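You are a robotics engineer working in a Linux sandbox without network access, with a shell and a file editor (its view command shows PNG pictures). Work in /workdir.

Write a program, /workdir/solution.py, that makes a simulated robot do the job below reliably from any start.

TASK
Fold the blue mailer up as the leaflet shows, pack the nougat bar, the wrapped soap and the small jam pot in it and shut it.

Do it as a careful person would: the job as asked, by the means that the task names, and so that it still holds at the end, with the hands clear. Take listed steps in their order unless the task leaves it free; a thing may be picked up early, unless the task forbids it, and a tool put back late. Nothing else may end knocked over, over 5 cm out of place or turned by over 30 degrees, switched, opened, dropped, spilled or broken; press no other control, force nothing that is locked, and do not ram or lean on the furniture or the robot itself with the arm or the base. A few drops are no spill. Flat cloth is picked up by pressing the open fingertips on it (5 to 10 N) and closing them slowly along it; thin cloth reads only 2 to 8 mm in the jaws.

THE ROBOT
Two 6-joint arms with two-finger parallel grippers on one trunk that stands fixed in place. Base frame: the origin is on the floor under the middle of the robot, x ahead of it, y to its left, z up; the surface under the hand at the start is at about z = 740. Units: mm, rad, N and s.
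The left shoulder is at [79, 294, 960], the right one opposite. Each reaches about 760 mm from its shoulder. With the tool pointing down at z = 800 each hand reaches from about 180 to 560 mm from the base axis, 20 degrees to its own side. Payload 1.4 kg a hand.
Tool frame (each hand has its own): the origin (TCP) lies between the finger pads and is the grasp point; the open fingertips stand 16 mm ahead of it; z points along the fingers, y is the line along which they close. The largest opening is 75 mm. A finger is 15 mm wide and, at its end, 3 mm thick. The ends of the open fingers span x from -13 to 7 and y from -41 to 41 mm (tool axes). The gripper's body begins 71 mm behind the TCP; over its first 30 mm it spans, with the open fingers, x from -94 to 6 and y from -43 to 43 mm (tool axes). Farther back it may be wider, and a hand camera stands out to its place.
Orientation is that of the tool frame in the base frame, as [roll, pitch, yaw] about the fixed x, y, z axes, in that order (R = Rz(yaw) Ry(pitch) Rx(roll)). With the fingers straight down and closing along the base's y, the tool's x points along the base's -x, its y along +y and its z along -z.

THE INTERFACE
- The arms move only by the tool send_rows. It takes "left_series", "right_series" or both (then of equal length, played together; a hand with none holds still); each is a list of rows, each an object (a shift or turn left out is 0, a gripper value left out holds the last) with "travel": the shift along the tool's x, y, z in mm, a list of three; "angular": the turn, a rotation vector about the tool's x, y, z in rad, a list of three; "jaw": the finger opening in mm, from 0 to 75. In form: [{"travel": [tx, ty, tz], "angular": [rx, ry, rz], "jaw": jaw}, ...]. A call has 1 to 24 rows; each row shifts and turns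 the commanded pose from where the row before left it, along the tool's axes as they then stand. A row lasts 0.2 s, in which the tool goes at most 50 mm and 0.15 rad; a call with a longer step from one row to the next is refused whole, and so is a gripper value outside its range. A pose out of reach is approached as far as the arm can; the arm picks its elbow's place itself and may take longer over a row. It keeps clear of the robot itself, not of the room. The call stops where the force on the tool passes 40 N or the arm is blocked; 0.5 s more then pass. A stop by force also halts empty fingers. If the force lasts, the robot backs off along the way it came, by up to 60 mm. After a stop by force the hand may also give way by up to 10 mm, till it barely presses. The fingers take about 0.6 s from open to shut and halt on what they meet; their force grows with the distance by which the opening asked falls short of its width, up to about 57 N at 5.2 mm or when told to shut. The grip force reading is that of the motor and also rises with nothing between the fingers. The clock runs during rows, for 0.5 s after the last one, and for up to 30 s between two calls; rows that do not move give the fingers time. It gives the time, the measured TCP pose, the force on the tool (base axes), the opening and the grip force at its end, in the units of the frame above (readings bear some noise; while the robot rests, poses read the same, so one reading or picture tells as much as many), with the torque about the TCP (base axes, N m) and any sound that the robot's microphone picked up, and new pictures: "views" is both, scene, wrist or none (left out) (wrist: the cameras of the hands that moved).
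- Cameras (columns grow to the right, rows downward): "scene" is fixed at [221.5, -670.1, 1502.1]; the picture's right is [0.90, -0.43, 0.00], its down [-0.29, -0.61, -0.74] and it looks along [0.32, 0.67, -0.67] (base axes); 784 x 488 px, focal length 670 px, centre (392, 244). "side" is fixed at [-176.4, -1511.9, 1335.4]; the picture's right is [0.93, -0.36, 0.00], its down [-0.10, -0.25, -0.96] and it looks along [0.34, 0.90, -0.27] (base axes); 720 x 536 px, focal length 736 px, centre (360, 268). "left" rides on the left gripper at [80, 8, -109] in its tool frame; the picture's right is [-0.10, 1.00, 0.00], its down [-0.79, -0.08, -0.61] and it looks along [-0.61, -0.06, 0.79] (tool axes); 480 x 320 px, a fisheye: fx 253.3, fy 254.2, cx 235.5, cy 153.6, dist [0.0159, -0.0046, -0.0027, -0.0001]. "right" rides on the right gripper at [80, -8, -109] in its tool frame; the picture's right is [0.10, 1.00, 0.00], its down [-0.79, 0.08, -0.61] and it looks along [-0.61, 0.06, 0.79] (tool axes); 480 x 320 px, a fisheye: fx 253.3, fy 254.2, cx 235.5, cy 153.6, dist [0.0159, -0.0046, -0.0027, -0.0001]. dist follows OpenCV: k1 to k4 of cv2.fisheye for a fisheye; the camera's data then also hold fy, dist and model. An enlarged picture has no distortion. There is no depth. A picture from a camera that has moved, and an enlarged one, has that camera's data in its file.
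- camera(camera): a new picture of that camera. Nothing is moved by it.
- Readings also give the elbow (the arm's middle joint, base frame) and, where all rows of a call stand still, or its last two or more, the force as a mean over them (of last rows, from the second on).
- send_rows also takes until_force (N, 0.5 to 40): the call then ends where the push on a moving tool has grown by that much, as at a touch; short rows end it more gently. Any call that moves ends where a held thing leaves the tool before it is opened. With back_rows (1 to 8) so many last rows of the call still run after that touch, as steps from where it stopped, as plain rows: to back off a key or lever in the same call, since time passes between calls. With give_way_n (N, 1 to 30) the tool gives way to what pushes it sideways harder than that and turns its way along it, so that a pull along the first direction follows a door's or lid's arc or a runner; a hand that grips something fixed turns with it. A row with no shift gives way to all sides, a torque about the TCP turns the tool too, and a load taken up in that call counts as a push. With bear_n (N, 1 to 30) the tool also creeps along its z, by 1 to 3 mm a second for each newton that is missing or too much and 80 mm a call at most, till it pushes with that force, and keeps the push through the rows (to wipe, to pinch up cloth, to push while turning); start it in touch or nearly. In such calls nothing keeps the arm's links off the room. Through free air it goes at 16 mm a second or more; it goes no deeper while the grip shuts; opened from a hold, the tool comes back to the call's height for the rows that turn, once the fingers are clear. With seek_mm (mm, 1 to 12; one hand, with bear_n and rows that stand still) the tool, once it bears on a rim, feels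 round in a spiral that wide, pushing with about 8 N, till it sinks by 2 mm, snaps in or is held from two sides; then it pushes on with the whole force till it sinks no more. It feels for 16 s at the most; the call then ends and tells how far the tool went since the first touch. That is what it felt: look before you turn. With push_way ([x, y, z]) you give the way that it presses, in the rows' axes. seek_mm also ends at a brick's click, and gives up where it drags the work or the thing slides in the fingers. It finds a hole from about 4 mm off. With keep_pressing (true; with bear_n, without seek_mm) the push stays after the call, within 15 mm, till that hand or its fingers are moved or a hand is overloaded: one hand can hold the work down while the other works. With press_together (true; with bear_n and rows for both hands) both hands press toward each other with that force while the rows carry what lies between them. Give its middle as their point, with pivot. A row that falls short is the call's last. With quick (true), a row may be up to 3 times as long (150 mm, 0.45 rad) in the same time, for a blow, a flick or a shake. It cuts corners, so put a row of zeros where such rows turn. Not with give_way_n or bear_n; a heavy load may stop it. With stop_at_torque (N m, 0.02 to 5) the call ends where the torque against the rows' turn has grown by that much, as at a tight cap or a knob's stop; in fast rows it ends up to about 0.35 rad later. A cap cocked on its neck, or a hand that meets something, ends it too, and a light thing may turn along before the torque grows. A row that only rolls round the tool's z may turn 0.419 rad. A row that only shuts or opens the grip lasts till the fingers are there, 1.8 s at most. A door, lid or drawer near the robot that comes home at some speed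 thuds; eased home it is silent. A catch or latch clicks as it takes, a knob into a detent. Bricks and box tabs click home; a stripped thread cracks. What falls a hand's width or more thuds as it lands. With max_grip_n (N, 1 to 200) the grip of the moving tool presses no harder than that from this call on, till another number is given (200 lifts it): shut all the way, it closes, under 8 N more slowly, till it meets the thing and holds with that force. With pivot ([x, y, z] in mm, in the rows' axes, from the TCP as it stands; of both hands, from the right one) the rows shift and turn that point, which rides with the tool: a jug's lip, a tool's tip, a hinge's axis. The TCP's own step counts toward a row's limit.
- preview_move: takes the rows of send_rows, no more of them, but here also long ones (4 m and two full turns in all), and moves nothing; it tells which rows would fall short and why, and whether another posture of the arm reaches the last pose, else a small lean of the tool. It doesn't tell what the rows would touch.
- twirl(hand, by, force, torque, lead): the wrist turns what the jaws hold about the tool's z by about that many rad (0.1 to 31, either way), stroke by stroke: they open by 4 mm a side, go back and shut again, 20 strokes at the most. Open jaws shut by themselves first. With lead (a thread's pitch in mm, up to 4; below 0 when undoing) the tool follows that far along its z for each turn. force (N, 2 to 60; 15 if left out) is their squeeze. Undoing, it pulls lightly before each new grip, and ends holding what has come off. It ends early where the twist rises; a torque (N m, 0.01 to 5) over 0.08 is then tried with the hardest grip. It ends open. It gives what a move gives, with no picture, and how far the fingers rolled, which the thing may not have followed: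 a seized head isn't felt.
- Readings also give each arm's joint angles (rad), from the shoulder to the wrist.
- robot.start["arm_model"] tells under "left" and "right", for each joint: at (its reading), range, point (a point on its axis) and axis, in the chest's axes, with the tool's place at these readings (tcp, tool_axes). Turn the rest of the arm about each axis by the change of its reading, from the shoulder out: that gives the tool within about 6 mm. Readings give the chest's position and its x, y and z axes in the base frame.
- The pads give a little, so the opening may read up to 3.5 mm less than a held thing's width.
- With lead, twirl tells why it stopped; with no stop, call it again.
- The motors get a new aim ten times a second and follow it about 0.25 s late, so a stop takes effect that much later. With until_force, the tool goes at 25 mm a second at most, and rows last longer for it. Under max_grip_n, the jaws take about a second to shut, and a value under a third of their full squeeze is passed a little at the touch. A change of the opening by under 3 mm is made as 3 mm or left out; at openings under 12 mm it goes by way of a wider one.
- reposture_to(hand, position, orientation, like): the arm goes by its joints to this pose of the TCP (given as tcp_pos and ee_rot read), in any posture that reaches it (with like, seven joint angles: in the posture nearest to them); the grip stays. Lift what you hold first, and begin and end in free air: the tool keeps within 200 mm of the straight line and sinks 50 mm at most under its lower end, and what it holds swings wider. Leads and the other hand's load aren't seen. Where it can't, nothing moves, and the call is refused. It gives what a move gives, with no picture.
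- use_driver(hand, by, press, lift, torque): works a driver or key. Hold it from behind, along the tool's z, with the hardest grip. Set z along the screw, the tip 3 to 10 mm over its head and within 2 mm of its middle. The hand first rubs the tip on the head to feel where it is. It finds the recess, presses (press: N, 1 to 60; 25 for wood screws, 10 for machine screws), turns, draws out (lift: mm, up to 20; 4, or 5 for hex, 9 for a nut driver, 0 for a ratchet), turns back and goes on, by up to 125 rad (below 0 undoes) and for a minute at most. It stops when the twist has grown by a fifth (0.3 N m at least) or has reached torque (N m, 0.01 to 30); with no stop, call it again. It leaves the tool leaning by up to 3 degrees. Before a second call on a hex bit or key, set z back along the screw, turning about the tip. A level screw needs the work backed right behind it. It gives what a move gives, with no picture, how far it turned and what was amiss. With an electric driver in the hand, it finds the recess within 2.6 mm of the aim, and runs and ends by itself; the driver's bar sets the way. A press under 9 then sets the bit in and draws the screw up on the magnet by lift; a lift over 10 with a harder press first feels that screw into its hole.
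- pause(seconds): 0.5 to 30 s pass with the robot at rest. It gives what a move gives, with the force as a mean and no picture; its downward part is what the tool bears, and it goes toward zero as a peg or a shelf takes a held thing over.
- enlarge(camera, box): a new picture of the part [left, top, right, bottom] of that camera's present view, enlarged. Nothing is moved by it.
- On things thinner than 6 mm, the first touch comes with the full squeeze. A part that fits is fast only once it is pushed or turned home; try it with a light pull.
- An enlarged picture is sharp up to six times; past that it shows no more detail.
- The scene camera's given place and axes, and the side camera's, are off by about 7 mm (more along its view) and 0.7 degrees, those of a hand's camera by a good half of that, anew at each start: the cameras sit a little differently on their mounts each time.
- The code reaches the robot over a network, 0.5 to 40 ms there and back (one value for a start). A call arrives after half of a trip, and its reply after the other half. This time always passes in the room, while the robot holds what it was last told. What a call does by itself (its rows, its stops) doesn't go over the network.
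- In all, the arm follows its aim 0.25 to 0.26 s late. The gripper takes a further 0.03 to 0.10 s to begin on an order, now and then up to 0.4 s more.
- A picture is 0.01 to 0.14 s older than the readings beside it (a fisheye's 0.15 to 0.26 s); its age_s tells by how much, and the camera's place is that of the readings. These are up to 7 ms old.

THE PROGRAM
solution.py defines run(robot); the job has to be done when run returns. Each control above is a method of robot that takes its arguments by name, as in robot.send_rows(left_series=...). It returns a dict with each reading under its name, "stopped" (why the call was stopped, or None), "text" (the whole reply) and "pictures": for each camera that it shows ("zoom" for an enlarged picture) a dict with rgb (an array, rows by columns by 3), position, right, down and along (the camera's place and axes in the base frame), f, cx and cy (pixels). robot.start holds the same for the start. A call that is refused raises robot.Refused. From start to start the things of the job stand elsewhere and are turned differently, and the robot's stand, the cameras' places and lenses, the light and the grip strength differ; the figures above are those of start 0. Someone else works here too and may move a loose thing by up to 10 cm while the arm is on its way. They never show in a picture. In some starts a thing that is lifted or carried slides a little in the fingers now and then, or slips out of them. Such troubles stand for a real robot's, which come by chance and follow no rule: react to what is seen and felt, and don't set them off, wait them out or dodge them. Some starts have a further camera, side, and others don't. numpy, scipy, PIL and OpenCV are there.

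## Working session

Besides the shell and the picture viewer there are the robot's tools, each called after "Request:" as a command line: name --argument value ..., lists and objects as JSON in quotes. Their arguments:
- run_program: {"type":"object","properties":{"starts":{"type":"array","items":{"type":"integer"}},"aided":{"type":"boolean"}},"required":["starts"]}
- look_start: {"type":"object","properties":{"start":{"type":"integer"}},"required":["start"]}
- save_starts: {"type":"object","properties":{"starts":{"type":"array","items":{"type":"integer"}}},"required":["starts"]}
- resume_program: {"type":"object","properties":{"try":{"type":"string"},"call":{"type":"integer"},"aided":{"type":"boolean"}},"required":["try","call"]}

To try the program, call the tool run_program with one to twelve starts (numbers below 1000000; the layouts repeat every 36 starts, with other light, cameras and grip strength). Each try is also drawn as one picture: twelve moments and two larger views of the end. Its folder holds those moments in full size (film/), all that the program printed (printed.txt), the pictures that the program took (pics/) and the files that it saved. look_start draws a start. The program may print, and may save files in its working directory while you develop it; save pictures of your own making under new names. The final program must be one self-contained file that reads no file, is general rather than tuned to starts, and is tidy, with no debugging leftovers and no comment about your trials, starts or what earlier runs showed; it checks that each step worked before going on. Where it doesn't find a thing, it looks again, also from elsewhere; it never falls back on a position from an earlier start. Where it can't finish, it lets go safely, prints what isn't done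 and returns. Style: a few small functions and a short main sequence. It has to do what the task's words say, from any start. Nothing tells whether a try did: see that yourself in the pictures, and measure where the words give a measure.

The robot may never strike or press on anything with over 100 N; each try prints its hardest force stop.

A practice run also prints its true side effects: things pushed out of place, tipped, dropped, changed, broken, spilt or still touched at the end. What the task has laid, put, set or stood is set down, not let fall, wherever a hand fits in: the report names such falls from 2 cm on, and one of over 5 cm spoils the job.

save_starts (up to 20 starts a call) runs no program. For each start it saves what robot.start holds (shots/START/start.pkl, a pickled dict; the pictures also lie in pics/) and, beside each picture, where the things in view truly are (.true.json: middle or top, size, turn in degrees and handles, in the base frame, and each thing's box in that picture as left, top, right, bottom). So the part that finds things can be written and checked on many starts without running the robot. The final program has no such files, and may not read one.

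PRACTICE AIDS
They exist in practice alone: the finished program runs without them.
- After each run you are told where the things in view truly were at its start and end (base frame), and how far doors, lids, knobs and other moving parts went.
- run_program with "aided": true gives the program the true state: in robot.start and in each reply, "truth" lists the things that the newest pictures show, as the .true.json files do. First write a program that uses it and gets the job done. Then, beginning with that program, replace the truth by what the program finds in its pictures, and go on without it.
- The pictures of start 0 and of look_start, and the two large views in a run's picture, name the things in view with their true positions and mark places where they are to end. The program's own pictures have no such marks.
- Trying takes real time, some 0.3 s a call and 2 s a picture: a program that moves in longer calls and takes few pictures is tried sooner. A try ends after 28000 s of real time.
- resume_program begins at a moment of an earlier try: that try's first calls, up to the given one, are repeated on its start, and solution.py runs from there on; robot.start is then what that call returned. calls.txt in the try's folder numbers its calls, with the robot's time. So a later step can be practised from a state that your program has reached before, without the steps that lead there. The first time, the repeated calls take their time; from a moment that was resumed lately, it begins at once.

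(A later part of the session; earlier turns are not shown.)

```bash
cd /workdir; sed -n 150,200p runs/112_start390/calls.txt | cut -c1-220; ls runs/112_start390/pics | tail -20; ls runs/112_start390/film; cat tmp/probe.py; cat dev/mk.sh; cat dev/hooks.py
```

```text
150 248.4 s send_rows
151 249.4 s send_rows
152 250.7 s send_rows
153 252.0 s send_rows
154 252.9 s send_rows
155 254.1 s send_rows
156 254.8 s reposture_to
157 255.8 s pause
158 255.8 s camera
159 257.2 s send_rows
160 260.2 s send_rows
161 261.7 s send_rows
162 263.3 s send_rows
163 267.6 s send_rows
164 268.6 s pause
165 268.6 s camera
166 270.5 s send_rows
167 273.7 s send_rows
168 274.8 s send_rows
169 277.4 s send_rows
170 278.4 s pause
171 278.4 s camera
172 281.1 s send_rows
173 282.2 s send_rows
174 283.1 s send_rows
175 284.7 s send_rows
176 285.4 s send_rows
177 286.9 s send_rows
178 287.6 s send_rows
179 288.6 s pause
180 288.6 s camera
181 290.7 s send_rows
182 294.3 s send_rows
183 296.3 s send_rows
184 297.2 s send_rows
185 298.7 s send_rows
186 300.2 s send_rows
187 301.6 s send_rows
188 303.3 s send_rows
189 305.0 s send_rows
190 306.7 s send_rows
191 308.4 s send_rows
192 309.8 s send_rows
193 311.5 s send_rows
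194 313.2 s send_rows
195 314.1 s send_rows
196 317.1 s send_rows
197 318.0 s send_rows
198 319.3 s send_rows
095_right.json
095_right.png
106_right.json
106_right.png
115_right.json
115_right.png
136_right.json
136_right.png
144_left.json
144_left.png
152_left.json
152_left.png
186_right.json
186_right.png
194_right.json
194_right.png
201_right.json
201_right.png
211_right.json
211_right.png
00_0s.png
01_16s.png
02_34s.png
03_52s.png
04_68s.png
05_88s.png
06_110s.png
07_137s.png
08_194s.png
09_231s.png
10_274s.png
11_319s.png
import cv2
def run(robot):
    s=robot.start
    print(s['text'][:1500])
    r=robot.camera(camera='left')
    cv2.imwrite('l.png',cv2.resize(r['pictures']['left']['rgb'][...,::-1],None,fx=2,fy=2))
    T={t['name']:t for t in r.get('truth',[])}
    r=robot.camera(camera='right')
    cv2.imwrite('r.png',cv2.resize(r['pictures']['right']['rgb'][...,::-1],None,fx=2,fy=2))
    T.update({t['name']:t for t in r.get('truth',[])})
    r=robot.camera(camera='scene')
    cv2.imwrite('sc.png',cv2.resize(r['pictures']['scene']['rgb'][...,::-1],None,fx=2,fy=2))
    T.update({t['name']:t for t in r.get('truth',[])})
    for n,t in T.items(): print(n,t.get('now'),t.get('centre'),t.get('yaw'),t.get('tilt'))
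cd /workdir; cat src/[a-g]_*.py dev/hooks.py - > solution.py

# ======================= dev hooks
import pickle,sys,traceback
np.set_printoptions(precision=1,suppress=True,linewidth=200)
LOG=open('log.txt','w'); DEV={'n':0,'k':0,'truth':{}}
def log(*a): print(*a,file=LOG,flush=True)
def _short(n): return ''.join(w[0] for w in n.split()[2:])
def truth(r):
    for t in r.get('truth',[]):
        DEV['truth'][t['name']]=t
        if t['name'] in('nougat bar','wrapped soap','small jam pot') and not DEV.get('packing'):
            o=DEV.setdefault('at',{}).setdefault(t['name'],t['centre'])
            if norm(np.subtract(o,t['centre']))>3: log('   MOVED',DEV['n'],t['name'],o,t['centre']); DEV['at'][t['name']]=t['centre']
    T=r.get('truth',[])
    return ' '.join(f"{_short(t['name'])}={t['now']:.{DEV.get('digits',0)}f}" for t in T if 'now' in t and abs(t['now'])>3.5 and (not 87.5<t['now']<92 or t['name'].endswith(DEV.get('always',('back wall','front wall')))))+' '+' '.join(f"[{t['centre'][0]:.0f},{t['centre'][1]:.0f},{t['centre'][2]-741:.0f}] y{(t['yaw']+270)%360-180:.0f} t{t['tilt']}" for t in T if t['name']=='blue mailer')
class Counter:
    def __init__(s,r): s.r=r; s.start=r.start; s.Refused=r.Refused
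    def __getattr__(s,k):
        def f(**kw):
            DEV['n']+=1; r=getattr(s.r,k)(**kw); DEV['last']=r
            if k=='send_rows':
                x=[l for l in r['text'].split('\n') if any(w in l for w in('heard','stopped','out of reach'))]
                if x: log('   TEXT',DEV['n'],' | '.join(x)[:150])
            return r
        return f
def _caller():
    f=sys._getframe(2)
    while f.f_code.co_name in("move","press","go","park","shut","sink","creep","<listcomp>"): f=f.f_back
    return f.f_code.co_name
_go=Bot.go
def go(s,h,*g,**k):
    try: _go(s,h,*g,**k)
    finally:
        Bi=inv(s.box); G=s.arms[h].goal; r=s.reply; I=lambda v:','.join(f'{x:.0f}' for x in v)
        log(DEV['n'],h[0],f"{r['clock']:.0f}",_caller(),'to',I(apply(Bi@G,TIP)),'e',I(Bi[:3,:3]@(apply(s.measured(h),TIP)-apply(G,TIP))),'F',I(Bi[:3,:3]@r[h+'_contact_force']),'w',r[h+'_grip_width'],f"g{r[h+'_gripper_force']:.0f}",'|',(_things() if DEV.get('packing') and _caller() in('pack','drag','pack_goods','take_hold','back_off') else truth(r)))
Bot.go=go
_photo=Bot.photograph
def photograph(s,h): DEV['pic']=_photo(s,h); return DEV['pic']
Bot.photograph=photograph
def overlay(pic,view,folds,k=2):
    im=cv2.resize(pic['rgb'][...,::-1],None,fx=k,fy=k,interpolation=cv2.INTER_CUBIC); im=np.uint8(255*(im/255)**.75)
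    P,seen=visible_edges(pic,view,folds)
    for u,v in project(pic,view,on_panels(folds,EDGE_PANEL[seen],P[seen]))*k: cv2.circle(im,(int(u),int(v)),1,(0,255,0),-1)
    return im
_fit=fit_mailer
def fit_mailer(*a,**k):
    r=_fit(*a,**k); DEV.setdefault('fits',[]).append(r[0]); return r
_look=Bot.look
def look(s,h,loose={},*a,**k):
    box,folds=s.box,dict(s.folds); DEV['fits']=[]; ok=_look(s,h,loose,*a,**k); pic,cam=DEV['pic']; DEV['k']+=1; T=DEV['last'].get('truth',[])
    cv2.imwrite(f"s{DEV['k']:03d}.png",overlay(pic,inv(s.box)@cam,s.folds)); pickle.dump((pic,cam,box,folds,loose,a,k,T),open(f"look{DEV['k']:03d}.pkl",'wb'))
    tr={t['name'][12:].replace(' wall','').replace('lid wing','wing').replace(' flap',''):t['now'] for t in T if 'now' in t}
    log('  LOOK',DEV['k'],h[0],_caller(),f"n={max(DEV['fits'])}/{visible_edges(pic,inv(s.box)@cam,s.folds)[1].sum()}",'d',twist(inv(box)@s.box).round(0),f'box {s.box[0,3]:.0f},{s.box[1,3]:.0f},{heading(s.box[:,0]):.1f}',' '.join(f"{_short('a b '+n)}={s.folds.get(n,0):.1f}({tr.get(n,'?')})" for n in loose),'|',truth(DEV['last']).split('[')[-1] if T else '')
    return ok
Bot.look=look
_solve=solve_flaws
def solve_flaws(b,sights): r=_solve(b,sights); log('  cal',len(sights),round(r.max(initial=0),1)); return r
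def save(b,name,**extra):
    pickle.dump(({h:a.__dict__ for h,a in b.arms.items()},{k:v for k,v in b.__dict__.items() if k not in('robot','reply','arms')},DEV['n'],extra),open(name+'.pkl','wb')); log('SAVED',name,'at call',DEV['n'])
def load(robot,path):
    A,rest,DEV['n'],extra=pickle.load(open('/workdir/runs/'+path+'.pkl','rb')); b=Bot.__new__(Bot); b.__dict__.update(rest); b.robot=Counter(robot); b.reply=robot.start; b.arms={}; b.extra=extra
    for h,d in A.items(): b.arms[h]=Arm.__new__(Arm); b.arms[h].adrift=False; b.arms[h].__dict__.update(d)
    return b
def snap(b,cam='side',half=170,at=(0,0,60)):
    cams=DEV.setdefault('cams',{})
    if cam not in cams:
        try: cams[cam]=b.robot.camera(camera=cam)['pictures'][cam]
        except Exception: DEV['n']-=1; return snap(b,'scene',half,at)
    c=cams[cam]; P=apply(b.box,at); u,v=project(c,camera_pose(c),P); k=half*c['f']/norm(P-c['position']); H,W=c['rgb'].shape[:2]
    r=b.robot.enlarge(camera=cam,box=[max(0,int(u-k*W/H)),max(0,int(v-k)),min(W,int(u+k*W/H)),min(H,int(v+k))])
    DEV['k']+=1; cv2.imwrite(f"s{DEV['k']:03d}.png",r['pictures']['zoom']['rgb'][...,::-1]); log('   SNAP',DEV['k'],truth(r))
def _stage(name):
    f=globals()[name]
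    def g(b,*a,**k):
        if name.startswith(('pack','drag','shut','fold_tuck','lower')): DEV['packing']=1
        save(b,'_'.join([name]+[x for x in a if isinstance(x,str)]).replace(' ','_')+(a[0].name[:4] if a and isinstance(a[0],Good) else ''),args=[tuple(x) if isinstance(x,Good) else x for x in a])
        try: return f(b,*a,**k)
        except Exception as e:
            if not getattr(e,'seen',0): e.seen=1; log('FAIL',repr(e) if isinstance(e,Stuck) else traceback.format_exc())
            raise
    globals()[name]=g
for _n in('take_front_wall','crease_walls','hold_front','fold_ears','stroke_back_wall','right_walls','drag','raise_side','press_tabs','pack_goods','pack','shut_mailer','fold_tuck','lower_lid'):
    if _n in globals(): _stage(_n)
def _things(): return ' '.join(f"{t['name'].split()[-1]}[{t['centre'][0]:.0f},{t['centre'][1]:.0f},{t['centre'][2]-740:.0f}]y{t.get('yaw',0):.0f}t{t.get('tilt',0)}" for t in DEV.get('last',{}).get('truth',[]) if t['name'] in('nougat bar','wrapped soap','small jam pot'))
_fg=find_good
def find_good(sight,good,middles):
    r=_fg(sight,good,middles); log('  GOOD',good.name,f'{r[0]:.2f}',None if r[1] is None else (r[1][:2,3].round(0),round(heading(r[1][:,0]))),'|',_things()); return r
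_let_go=let_go
def let_go(b):
    log('END',_things()); snap(b,'scene',190); snap(b); _let_go(b)
_run=run
def whole(robot):
    try: _run(Counter(robot))
    except Exception: log('CRASH',traceback.format_exc())
```

```bash
cd /workdir; cat src/c_robot.py; cat src/g_main.py
```

```text
# ---------------------------------------------------------------- the arms

TIP = vec(-1.5, 0, 16)
SAG = np.radians([0, .06, 0, .46, .3, 0])
GIVE = SAG + 1 / vec(200, 280, 240, 20, 14, 10)
FLAW_SPREAD = np.r_[200 * np.radians([.5, .7, .7, 3, 2, 4]), [1] * 3, [6] * 3, [1.4] * 3, [10] * 3]
SIX = [0, 1, 3, 4, 5, 6]
STRAIGHT_ELBOW = .42


class Blocked(Stuck):
    """A move was stopped by force."""


def read_pose(reply, hand):
    return pose(Rotation.from_euler('xyz', reply[hand + '_ee_rot']).as_matrix(), reply[hand + '_tcp_pos'])


def read_joints(reply, hand):
    return np.array(reply[hand + '_joint angles'])[SIX]


def facing(way, camera_side):
    """The tool's axes with the fingers along way and the camera toward camera_side."""
    z = way / norm(way)
    y = np.cross(z, camera_side) / norm(np.cross(z, camera_side))
    return np.stack([np.cross(y, z), y, z], 1)


def leaning(azimuth, lean=0, tilt=0, roll=0):
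    """The tool's axes, pointing down and by lean toward azimuth, with the camera behind."""
    return rot(Z, azimuth) @ rot(V, -lean) @ rot(U, tilt) @ rot(Z, roll) @ facing(-Z, -U)


def tool_at(axes, place, point=TIP):
    """The tool's pose that brings its point to the place."""
    return pose(axes, np.asarray(place, float) - axes @ point)


def fingertip(side, opening):
    return TIP + side * opening / 2 * V


def trunk_room(tool):
    """How far the camera, the gripper's sides and the wrist keep from the trunk, whose lower part juts out."""
    x, _, z = apply(tool, [(80, 0, -109), (0, 43, -85), (0, -43, -85), (0, 43, 0), (0, -43, 0), (0, 0, -240)]).T
    return np.maximum(x - 183, np.minimum(z - 880, x - 125)).min()


class Arm:
    """An arm's kinematics, the flaws of its readings (joints, camera, shoulder) and its present aim."""

    def __init__(self, start, hand):
        model, chest = start['arm_model'][hand], np.array(start['chest position'])
        self.rest, self.limits = np.array(model['at'])[SIX], np.array(model['range'])[SIX]
        self.limits[2, 0] = STRAIGHT_ELBOW
        self.points, self.axes = np.array(model['point'])[SIX] + chest, np.array(model['axis'])[SIX]
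        self.axes /= norm(self.axes, axis=1)[:, None]
        self.tool = pose(Rotation.from_matrix(np.array(model['tool_axes']).T).as_matrix(), model['tcp'] + chest)
        self.hand, self.flaws, self.tip_offset = hand, np.zeros(18), np.zeros(3)
        self.mount = inv(read_pose(start, hand)) @ camera_pose(start['pictures'][hand])
        self.goal, self.sent, self.push = read_pose(start, hand), read_pose(start, hand), np.zeros(3)
        self.adrift = False

    def forward(self, joints):
        """The tool's pose, and a point and the way of each joint's axis."""
        frame, points, axes = np.eye(4), [], []
        for point, axis, angle in zip(self.points, self.axes, np.degrees(joints - self.rest)):
            points.append(apply(frame, point))
            axes.append(frame[:3, :3] @ axis)
            frame = frame @ about(point, axis, angle)
        return frame @ self.tool, np.array(points), np.array(axes)

    def inverse(self, target, joints):
        for _ in range(30):
            tool, points, axes = self.forward(joints)
            error = np.r_[target[:3, 3] - tool[:3, 3], 200 * rotvec(target @ inv(tool))]
            if norm(error) < .05:
                break
            jac = np.vstack([np.cross(axes, tool[:3, 3] - points).T, 200 * axes.T])
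            change = np.linalg.solve(jac.T @ jac + 25 * np.eye(6), jac.T @ error)
            joints = np.clip(joints + change * min(1, .5 / (abs(change).max() + 1e-9)), *self.limits.T)
        return joints, norm(error)

    def sagged(self, joints):
        """The joints' angles with the wrist's bending under the hand's weight."""
        tool, points, axes = self.forward(joints)
        moment = .7 * apply(tool, (-44, 0, -100)) + .35 * points[5] + .45 * points[4] - 1.5 * points
        return joints + SAG * (np.cross(moment, -9.81e-3 * Z) * axes).sum(1)

    def true_camera(self, sagged, carried, flaws):
        wrist = self.forward(sagged + flaws[:6] / 200)[0]
        shoulder = shift(*self.points[0]) @ untwist(flaws[12:]) @ shift(*-self.points[0])
        return shoulder @ wrist @ carried @ untwist(flaws[6:12])

    def true_tool(self, joints, read=None):
        carried = self.mount if read is None else inv(self.forward(joints)[0]) @ read @ self.mount
        return self.true_camera(self.sagged(joints), carried, self.flaws) @ inv(self.mount) @ shift(*self.tip_offset)

    def command(self, goal, push, joints):
        """The pose to ask for so that the tool truly is at the goal and pushes there with that force."""
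        asked = goal
        for _ in range(3):
            joints, miss = self.inverse(asked, joints)
            tool, points, axes = self.forward(joints)
            asked = goal @ inv(self.true_tool(joints)) @ tool
        torques = np.cross(axes, apply(tool, TIP) - points) @ push / 1000
        return self.forward(joints + GIVE * torques)[0] @ inv(tool) @ asked, joints, miss

    def jammed(self, joints, target):
        """Whether the wrist was pushed past its range, from where it follows no rows even to a target in reach."""
        return (joints != np.clip(joints, *self.limits.T))[3:].any() and self.inverse(target, joints)[1] < 1

    def bearing(self, place):
        return heading(place[:2] - self.points[0, :2])

    def ease(self, goals, least_elbow=0):
        """How far these poses keep from the joints' ends and from the trunk; below 0 they are out of reach."""
        joints, worst = vec(-np.radians(self.bearing(goals[0][:3, 3])), 1, 1.2, .5, 1.57, 0), 1
        for goal in goals:
            asked, joints, miss = self.command(goal, np.zeros(3), joints)
            worst = min(worst, trunk_room(asked) / 150, joints[2] - least_elbow,
                        abs(joints[:, None] - self.limits).min() - miss / 50)
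        return worst


class Bot:
    """The robot, with what it knows of the mailer: its pose (box) and the angles of its creases (folds)."""

    def __init__(self, robot):
        self.robot, self.reply = robot, robot.start
        self.arms = {hand: Arm(robot.start, hand) for hand in SIDE}
        self.box, self.folds, self.clicks = np.eye(4), {}, 0

    def opening(self, hand):
        return self.reply[hand + '_grip_width']

    def measured(self, hand):
        return self.arms[hand].true_tool(read_joints(self.reply, hand), read_pose(self.reply, hand))

    def aim(self, hand):
        """The hand's present aim in the mailer's frame."""
        return inv(self.box) @ self.arms[hand].goal

    def move(self, hand, *goals, **how):
        """Like go, with the poses in the mailer's frame."""
        self.go(hand, *[self.box @ goal for goal in goals], **how)

    def press(self, hand, *goals, **how):
        """Like move, for a push that a stop by force may end."""
        with suppress(Blocked):
            self.move(hand, *goals, **how)

    def go(self, hand, *goals, jaw=None, push=(0, 0, 0), step=40, turn=7, **options):
        """Moves through true poses; jaw is one opening or one for each pose, push a force in the mailer's axes."""
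        arm, way = self.arms[hand], []
        goals, push = goals or [arm.goal], self.box[:3, :3] @ push
        jaws = np.broadcast_to(np.array(jaw, float), len(goals))
        for k, goal in enumerate(goals):
            count = max(steps_between(arm.goal, goal, step, turn), 1 + (not way and norm(push - arm.push) > 1))
            for part in np.arange(1, count + 1) / count:
                way.append((blend(arm.goal, goal, part), jaws[k] * part + jaws[max(k - 1, 0)] * (1 - part)))
            arm.goal = goal
        ticks, joints = [], read_joints(self.reply, hand)
        for k, (goal, opening) in enumerate(way):
            force = arm.push + (push - arm.push) * min(1, (k + 1) / min(len(way), 3))
            asked, joints, _ = arm.command(goal, force, joints)
            ticks.append((asked, opening))
        arm.push = push
        self.send(hand, ticks, options)

    def send(self, hand, ticks, options, again=2):
        """Sends commanded poses with openings; a stop that isn't by force is passed. The other hand keeps its aim."""
        arm, other, played, rows = self.arms[hand], self.arms[OTHER[hand]], [], []
        while ticks and len(rows) < 24:
            target, opening = ticks[0]
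            count = steps_between(arm.sent, target, 49, 8.3)
            played.append((blend(arm.sent, target, 1 / count), opening))
            step, arm.sent = inv(arm.sent) @ played[-1][0], played[-1][0]
            rows.append({'travel': step[:3, 3].tolist(), 'angular': rotvec(step).tolist()})
            if not np.isnan(opening):
                rows[-1]['jaw'] = float(np.clip(opening, 0, 75))
            ticks = ticks[count == 1:]
        resting = read_pose(self.reply, other.hand)
        self.reply = self.robot.send_rows(**{hand + '_series': rows}, **options)
        text, stopped = self.reply['text'], self.reply['stopped']
        self.clicks += sum(line.count('click') for line in text.splitlines() if line.startswith('heard'))
        if stopped or 'out of reach' in text:
            arm.sent, arm.adrift = read_pose(self.reply, hand), True
            row = re.search(r'row (\d+)', stopped or '')
            ticks = played[int(row[1]) - 1 if row else -1:] + ticks
            again -= 1
        if stopped:
            held, other.sent, other.adrift = other.sent, resting, True
            if again >= -1:
                self.send(other.hand, [(held, np.nan)], {}, -1)
            if 'left the tool' not in stopped:
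                arm.goal, arm.push = self.measured(hand), np.zeros(3)
                raise Blocked(f'the {hand} hand met something')
        elif 'out of reach' in text and arm.jammed(read_joints(self.reply, hand), ticks[0][0]):
            self.reposture(hand, ticks[0][0])
        if ticks and again >= 0:
            self.send(hand, ticks, options, again)

    def park(self, hand, **how):
        self.go(hand, tool_at(leaning(20 * SIDE[hand], 10), (290, SIDE[hand] * 400, 950)), **how)

    def reposture(self, hand, target):
        """After a stop the commanded pose is known only roughly; in free air a move by the joints sets it anew."""
        arm = self.arms[hand]
        if arm.adrift and not arm.push.any():
            with suppress(self.robot.Refused):
                self.reply = self.robot.reposture_to(
                    hand=hand, position=target[:3, 3].tolist(), like=list(self.reply[hand + '_joint angles']),
                    orientation=Rotation.from_matrix(target[:3, :3]).as_euler('xyz').tolist())
                arm.sent, arm.adrift = target, False

    def photograph(self, hand):
        """A picture from the hand's camera, with that camera's true pose."""
        self.reposture(hand, self.arms[hand].sent)
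        self.reply = self.robot.pause(seconds=.5)
        arm, joints = self.arms[hand], read_joints(self.reply, hand)
        picture = self.robot.camera(camera=hand)['pictures'][hand]
        carried = inv(arm.forward(joints)[0]) @ camera_pose(picture)
        return picture, arm.true_camera(arm.sagged(joints), carried, arm.flaws)

    def look(self, hand, loose={}, slack=5):
        """Brings the mailer's pose and the loose folds up to date from the hand's camera."""
        picture, camera = self.photograph(hand)
        box, spread = on_table(*self.box[:2, 3], heading(self.box[:, 0])), vec(2, 2, 2 * slack, slack, slack, 1.5)
        starts = [(box, self.folds)] + [(box, {**self.folds, name: self.folds.get(name, 0) + s * loose[name]})
                                        for name in loose for s in (-1, 1) if loose[name] >= 8]
        starts.append((follow_mailer(picture, camera, box, self.folds), self.folds))
        count, view, folds, _ = max((fit_mailer(picture, inv(box) @ camera, folds, spread, loose)
                                     for box, folds in starts), key=lambda fit: fit[0])
        if count >= 35:
            self.box, self.folds = camera @ inv(view), folds
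        return count >= 35


# ---------------------------------------------------------------- calibration

def measure_blank(bot, hand, sights):
    """Fits the flat blank in the hand's picture and adds that sight to the list."""
    picture, camera = bot.photograph(hand)
    arm, joints = bot.arms[hand], read_joints(bot.reply, hand)
    found = find_blank([(picture, camera)], heading(bot.box[:, 0]) + np.arange(-24, 25, 2))
    count, view, _, information = max((fit_mailer(picture, inv(box) @ camera, {}, np.full(6, 100), {})
                                       for box in (bot.box, found) if box is not None), key=lambda fit: fit[0])
    if count >= 60:
        doubt = .4 * np.linalg.inv(information) + np.diag([.6] * 3 + [.7] * 3) ** 2
        carried = inv(arm.forward(joints)[0]) @ camera_pose(picture)
        sights.append((hand, arm.sagged(joints), carried, view, np.linalg.cholesky(np.linalg.inv(doubt)).T))


def solve_flaws(bot, sights):
    """Finds the blank's pose and both arms' flaws from all sights; gives each sight's misfit."""
    def unpack(x):
        return on_table(x[0], x[1], x[2] / 3), {LEFT: x[3:21], RIGHT: x[21:]}

    def residual(x):
        box, flaws = unpack(x)
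        misfits = [weight @ twist(inv(box @ view) @ bot.arms[hand].true_camera(sagged, carried, flaws[hand]))
                   for hand, sagged, carried, view, weight in sights]
        return np.concatenate([x[3:] / np.tile(FLAW_SPREAD, 2)] + misfits)

    x = np.r_[bot.box[:2, 3], 3 * heading(bot.box[:, 0]), bot.arms[LEFT].flaws, bot.arms[RIGHT].flaws]
    x = least_squares(residual, x, 2)[0]
    bot.box, flaws = unpack(x)
    for hand in SIDE:
        bot.arms[hand].flaws = flaws[hand]
    return norm(residual(x)[36:].reshape(-1, 6), axis=1)


def first_in_reach(arm, goals):
    return next((goal for goal in goals if arm.ease([goal]) > .08), None)


def measure_tips(bot, hand):
    """Brings the fingertips so near the blank that they show against it, and finds their true places."""
    arm, offsets = bot.arms[hand], []
    ray = TIP - arm.mount[:3, 3]
    for u, v, height in (0, 30, 50), (14, 18, 42), (-14, 6, 46):
        behind = apply(bot.box, (u, v * SIDE[hand], 0))
        turns = [leaning(arm.bearing(behind), lean) for lean in range(0, 45, 5)]
        goal = first_in_reach(arm, [tool_at(axes, behind + axes @ ray * height / (axes[2] @ ray)) for axes in turns])
        if goal is not None:
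            bot.go(hand, goal, jaw=75)
            bot.reply = bot.robot.pause(seconds=.5)
            picture = bot.robot.enlarge(camera=hand, box=[145, 90, 335, 170])['pictures']['zoom']
            camera = inv(read_pose(bot.reply, hand)) @ camera_pose(picture)
            offsets.append(find_tips(picture, camera, bot.opening(hand)))
    offsets = [offset for offset in offsets if offset is not None]
    if offsets:
        arm.tip_offset = np.median(offsets, 0)
    return bool(offsets)


def survey_blank(bot, hand, sights):
    """Looks at the blank in several postures; tells whether the sights agree, but for one at the most."""
    arm, known, spare = bot.arms[hand], len(sights), 1
    middle = apply(bot.box, (20, np.clip(150 * SIDE[hand] - bot.box[1, 3], -60, 60), 0))
    for lean, tilt, roll, height in ((10, 0, 0, 170), (10, 20, 70, 120), (35, 0, 60, 130), (40, -15, -10, 90),
                                     (30, 10, -70, 130), (0, -20, -70, 110), (0, 0, 0, 80)):
        turns = [leaning(arm.bearing(middle), lean + extra, tilt, roll) for extra in sorted(range(-30, 50, 5), key=abs)]
        goal = first_in_reach(arm, [pose(axes, middle + height * (Z - axes[:, 2] * (1, 1, 0))) for axes in turns])
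        if goal is not None:
            bot.go(hand, goal, jaw=75)
            measure_blank(bot, hand, sights)
            while (misfits := solve_flaws(bot, sights)).max(initial=0) > 8:
                if not spare or len(sights) == known:
                    return False
                del sights[known + misfits[known:].argmax()]
                spare -= 1
    return sum(sight[0] == hand for sight in sights) >= 5 and measure_tips(bot, hand)


def calibrate(bot):
    """Learns where the hands truly are, with the flat blank as the target; starts anew if that was moved."""
    views = [(picture, camera_pose(picture)) for picture in bot.robot.start['pictures'].values()]
    for _ in range(3):
        found, sights = find_blank(views, range(-90, 91, 3)), []
        if found is not None:
            bot.box = found
            for hand in SIDE:
                measure_blank(bot, hand, sights)
            solve_flaws(bot, sights)
            bot.park(LEFT)
            if survey_blank(bot, RIGHT, sights):
                bot.park(RIGHT)
                if survey_blank(bot, LEFT, sights):
                    bot.park(LEFT)
                    return
        for hand in SIDE:
            bot.arms[hand].flaws = np.zeros(18)
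            bot.go(hand, tool_at(leaning(-20 * SIDE[hand]), (320, SIDE[hand] * 170, 950)))
        views = [bot.photograph(hand) for hand in SIDE]
    raise Stuck('the flat mailer was not found')


# ---------------------------------------------------------------- the job

def let_go(bot):
    """Opens both hands where they are, draws them out along the fingers and parks them."""
    for hand, arm in bot.arms.items():
        with suppress(Blocked):
            bot.go(hand, arm.goal, up(1) @ arm.goal, up(2) @ arm.goal, up(40) @ arm.goal @ up(-40),
                   jaw=min(75, bot.opening(hand) + 28), max_grip_n=200)
    for hand, arm in bot.arms.items():
        with suppress(Blocked):
            bot.go(hand, shift(0, 30 * SIDE[hand], max(0, TABLE + 170 - arm.goal[2, 3])) @ arm.goal)
            bot.park(hand)


def run(robot):
    bot = Bot(robot)
    steps = [(calibrate, 'finding the mailer'), (fold_tray, 'folding it'), (pack_goods, 'packing the goods'),
             (shut_mailer, 'shutting the lid')]
    try:
        while steps:
            steps[0][0](bot)
            steps.pop(0)
        print('The mailer is folded, packed and shut.')
    except (Stuck, robot.Refused, np.linalg.LinAlgError) as trouble:
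        print(f'Stopped: {trouble}. Not done:', ', '.join(name for _, name in steps))
    let_go(bot)
```

```bash
cd /workdir; python - <<'E'
import cv2,numpy as np
ims=[cv2.resize(cv2.imread(f'runs/112_start390/pics/{n}_right.png'),None,fx=1.5,fy=1.5) for n in (186,194,201,211)]
ims=[np.uint8(255*(i/255)**.7) for i in ims]
cv2.imwrite('tmp/a.png',np.vstack([np.hstack(ims[:2]),np.hstack(ims[2:])]))
E
sed -n 128,158p runs/112_start390/calls.txt | tr '\n' ';'; echo; for s in 383 385 386 388 391; do echo $s $(grep -n -E "reposture|camera" runs/112_start$s/calls.txt | awk '{print $1":"$4}' | cut -d: -f2- | tr '\n' ' ' | cut -c1-700); done
```

```text
128 210.0 s send_rows;129 213.2 s send_rows;130 214.3 s send_rows;131 215.6 s send_rows;132 217.6 s send_rows;133 218.5 s send_rows;134 220.6 s send_rows;135 221.8 s send_rows;136 223.5 s send_rows;137 225.2 s send_rows;138 230.6 s send_rows;139 232.5 s send_rows;140 233.7 s send_rows;141 235.2 s send_rows;142 236.7 s send_rows;143 238.1 s send_rows;144 239.8 s send_rows;145 241.3 s send_rows;146 243.1 s send_rows;147 245.6 s send_rows;148 246.4 s send_rows;149 247.1 s send_rows;150 248.4 s send_rows;151 249.4 s send_rows;152 250.7 s send_rows;153 252.0 s send_rows;154 252.9 s send_rows;155 254.1 s send_rows;156 254.8 s reposture_to;157 255.8 s pause;158 255.8 s camera;
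383 2:camera 4:camera 8:camera 11:camera 14:camera 17:camera 20:camera 23:camera 26:camera 39:camera 42:camera 45:camera 48:camera 51:camera 54:camera 57:camera 74:camera 76:camera 79:camera 88:camera 97:camera 105:camera 122:camera 129:camera 136:camera 167:reposture_to 169:camera 176:camera 182:camera 191:camera 232:reposture_to 234:camera 237:camera 240:camera 247:camera 255:camera 262:camera 270:camera 278:camera 281:camera 284:camera 291:camera 299:reposture_to 301:camera 308:camera 316:camera 333:camera
385 2:camera 4:camera 8:camera 11:camera 14:camera 17:camera 20:camera 23:camera 26:camera 39:camera 42:camera 45:camera 48:camera 51:camera 54:camera 57:camera 70:camera 79:camera 88:camera 96:camera 113:camera 120:camera 127:camera 156:reposture_to 158:camera 165:camera 171:camera 180:camera 217:reposture_to 219:camera 222:camera 229:camera 237:camera 244:camera 247:camera 254:camera 262:camera 270:camera 273:camera 276:camera 283:camera 291:reposture_to 293:camera 300:camera 308:camera 325:camera
386 2:camera 4:camera 8:camera 11:camera 14:camera 17:camera 20:camera 23:camera 26:camera 39:camera 42:camera 45:camera 48:camera 51:camera 54:camera 57:camera 70:camera 79:camera 88:camera 96:camera 113:camera 120:camera 127:camera 155:camera 162:camera 168:camera 177:camera 218:reposture_to 220:camera 223:camera 226:camera 233:camera 241:camera 248:camera 256:camera 264:camera 267:camera 270:camera 277:camera 285:reposture_to 287:camera 294:camera 302:camera 319:camera
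388 2:camera 4:camera 8:camera 11:camera 14:camera 17:camera 20:camera 23:camera 26:camera 39:camera 42:camera 45:camera 48:camera 51:camera 54:camera 57:camera 70:camera 79:camera 88:camera 96:camera 113:camera 120:camera 127:camera 158:reposture_to 160:camera 167:camera 173:camera 182:camera 191:camera 224:reposture_to 226:camera 229:camera 232:camera 235:camera 242:camera 250:camera 257:camera 265:camera 273:camera 276:camera 283:camera 292:camera 299:camera 307:camera 324:camera
391 2:camera 4:camera 8:camera 11:camera 14:camera 17:camera 20:camera 23:camera 26:camera 39:camera 42:camera 45:camera 48:camera 51:camera 54:camera 57:camera 74:camera 76:camera 79:camera 88:camera 97:camera 105:camera 122:camera 129:camera 136:camera 165:reposture_to 167:camera 174:camera 180:camera 189:camera 241:reposture_to 243:camera 246:camera 249:camera 256:camera 264:camera 271:camera 279:camera 286:camera 294:reposture_to 296:camera 303:camera 311:camera 328:camera
```

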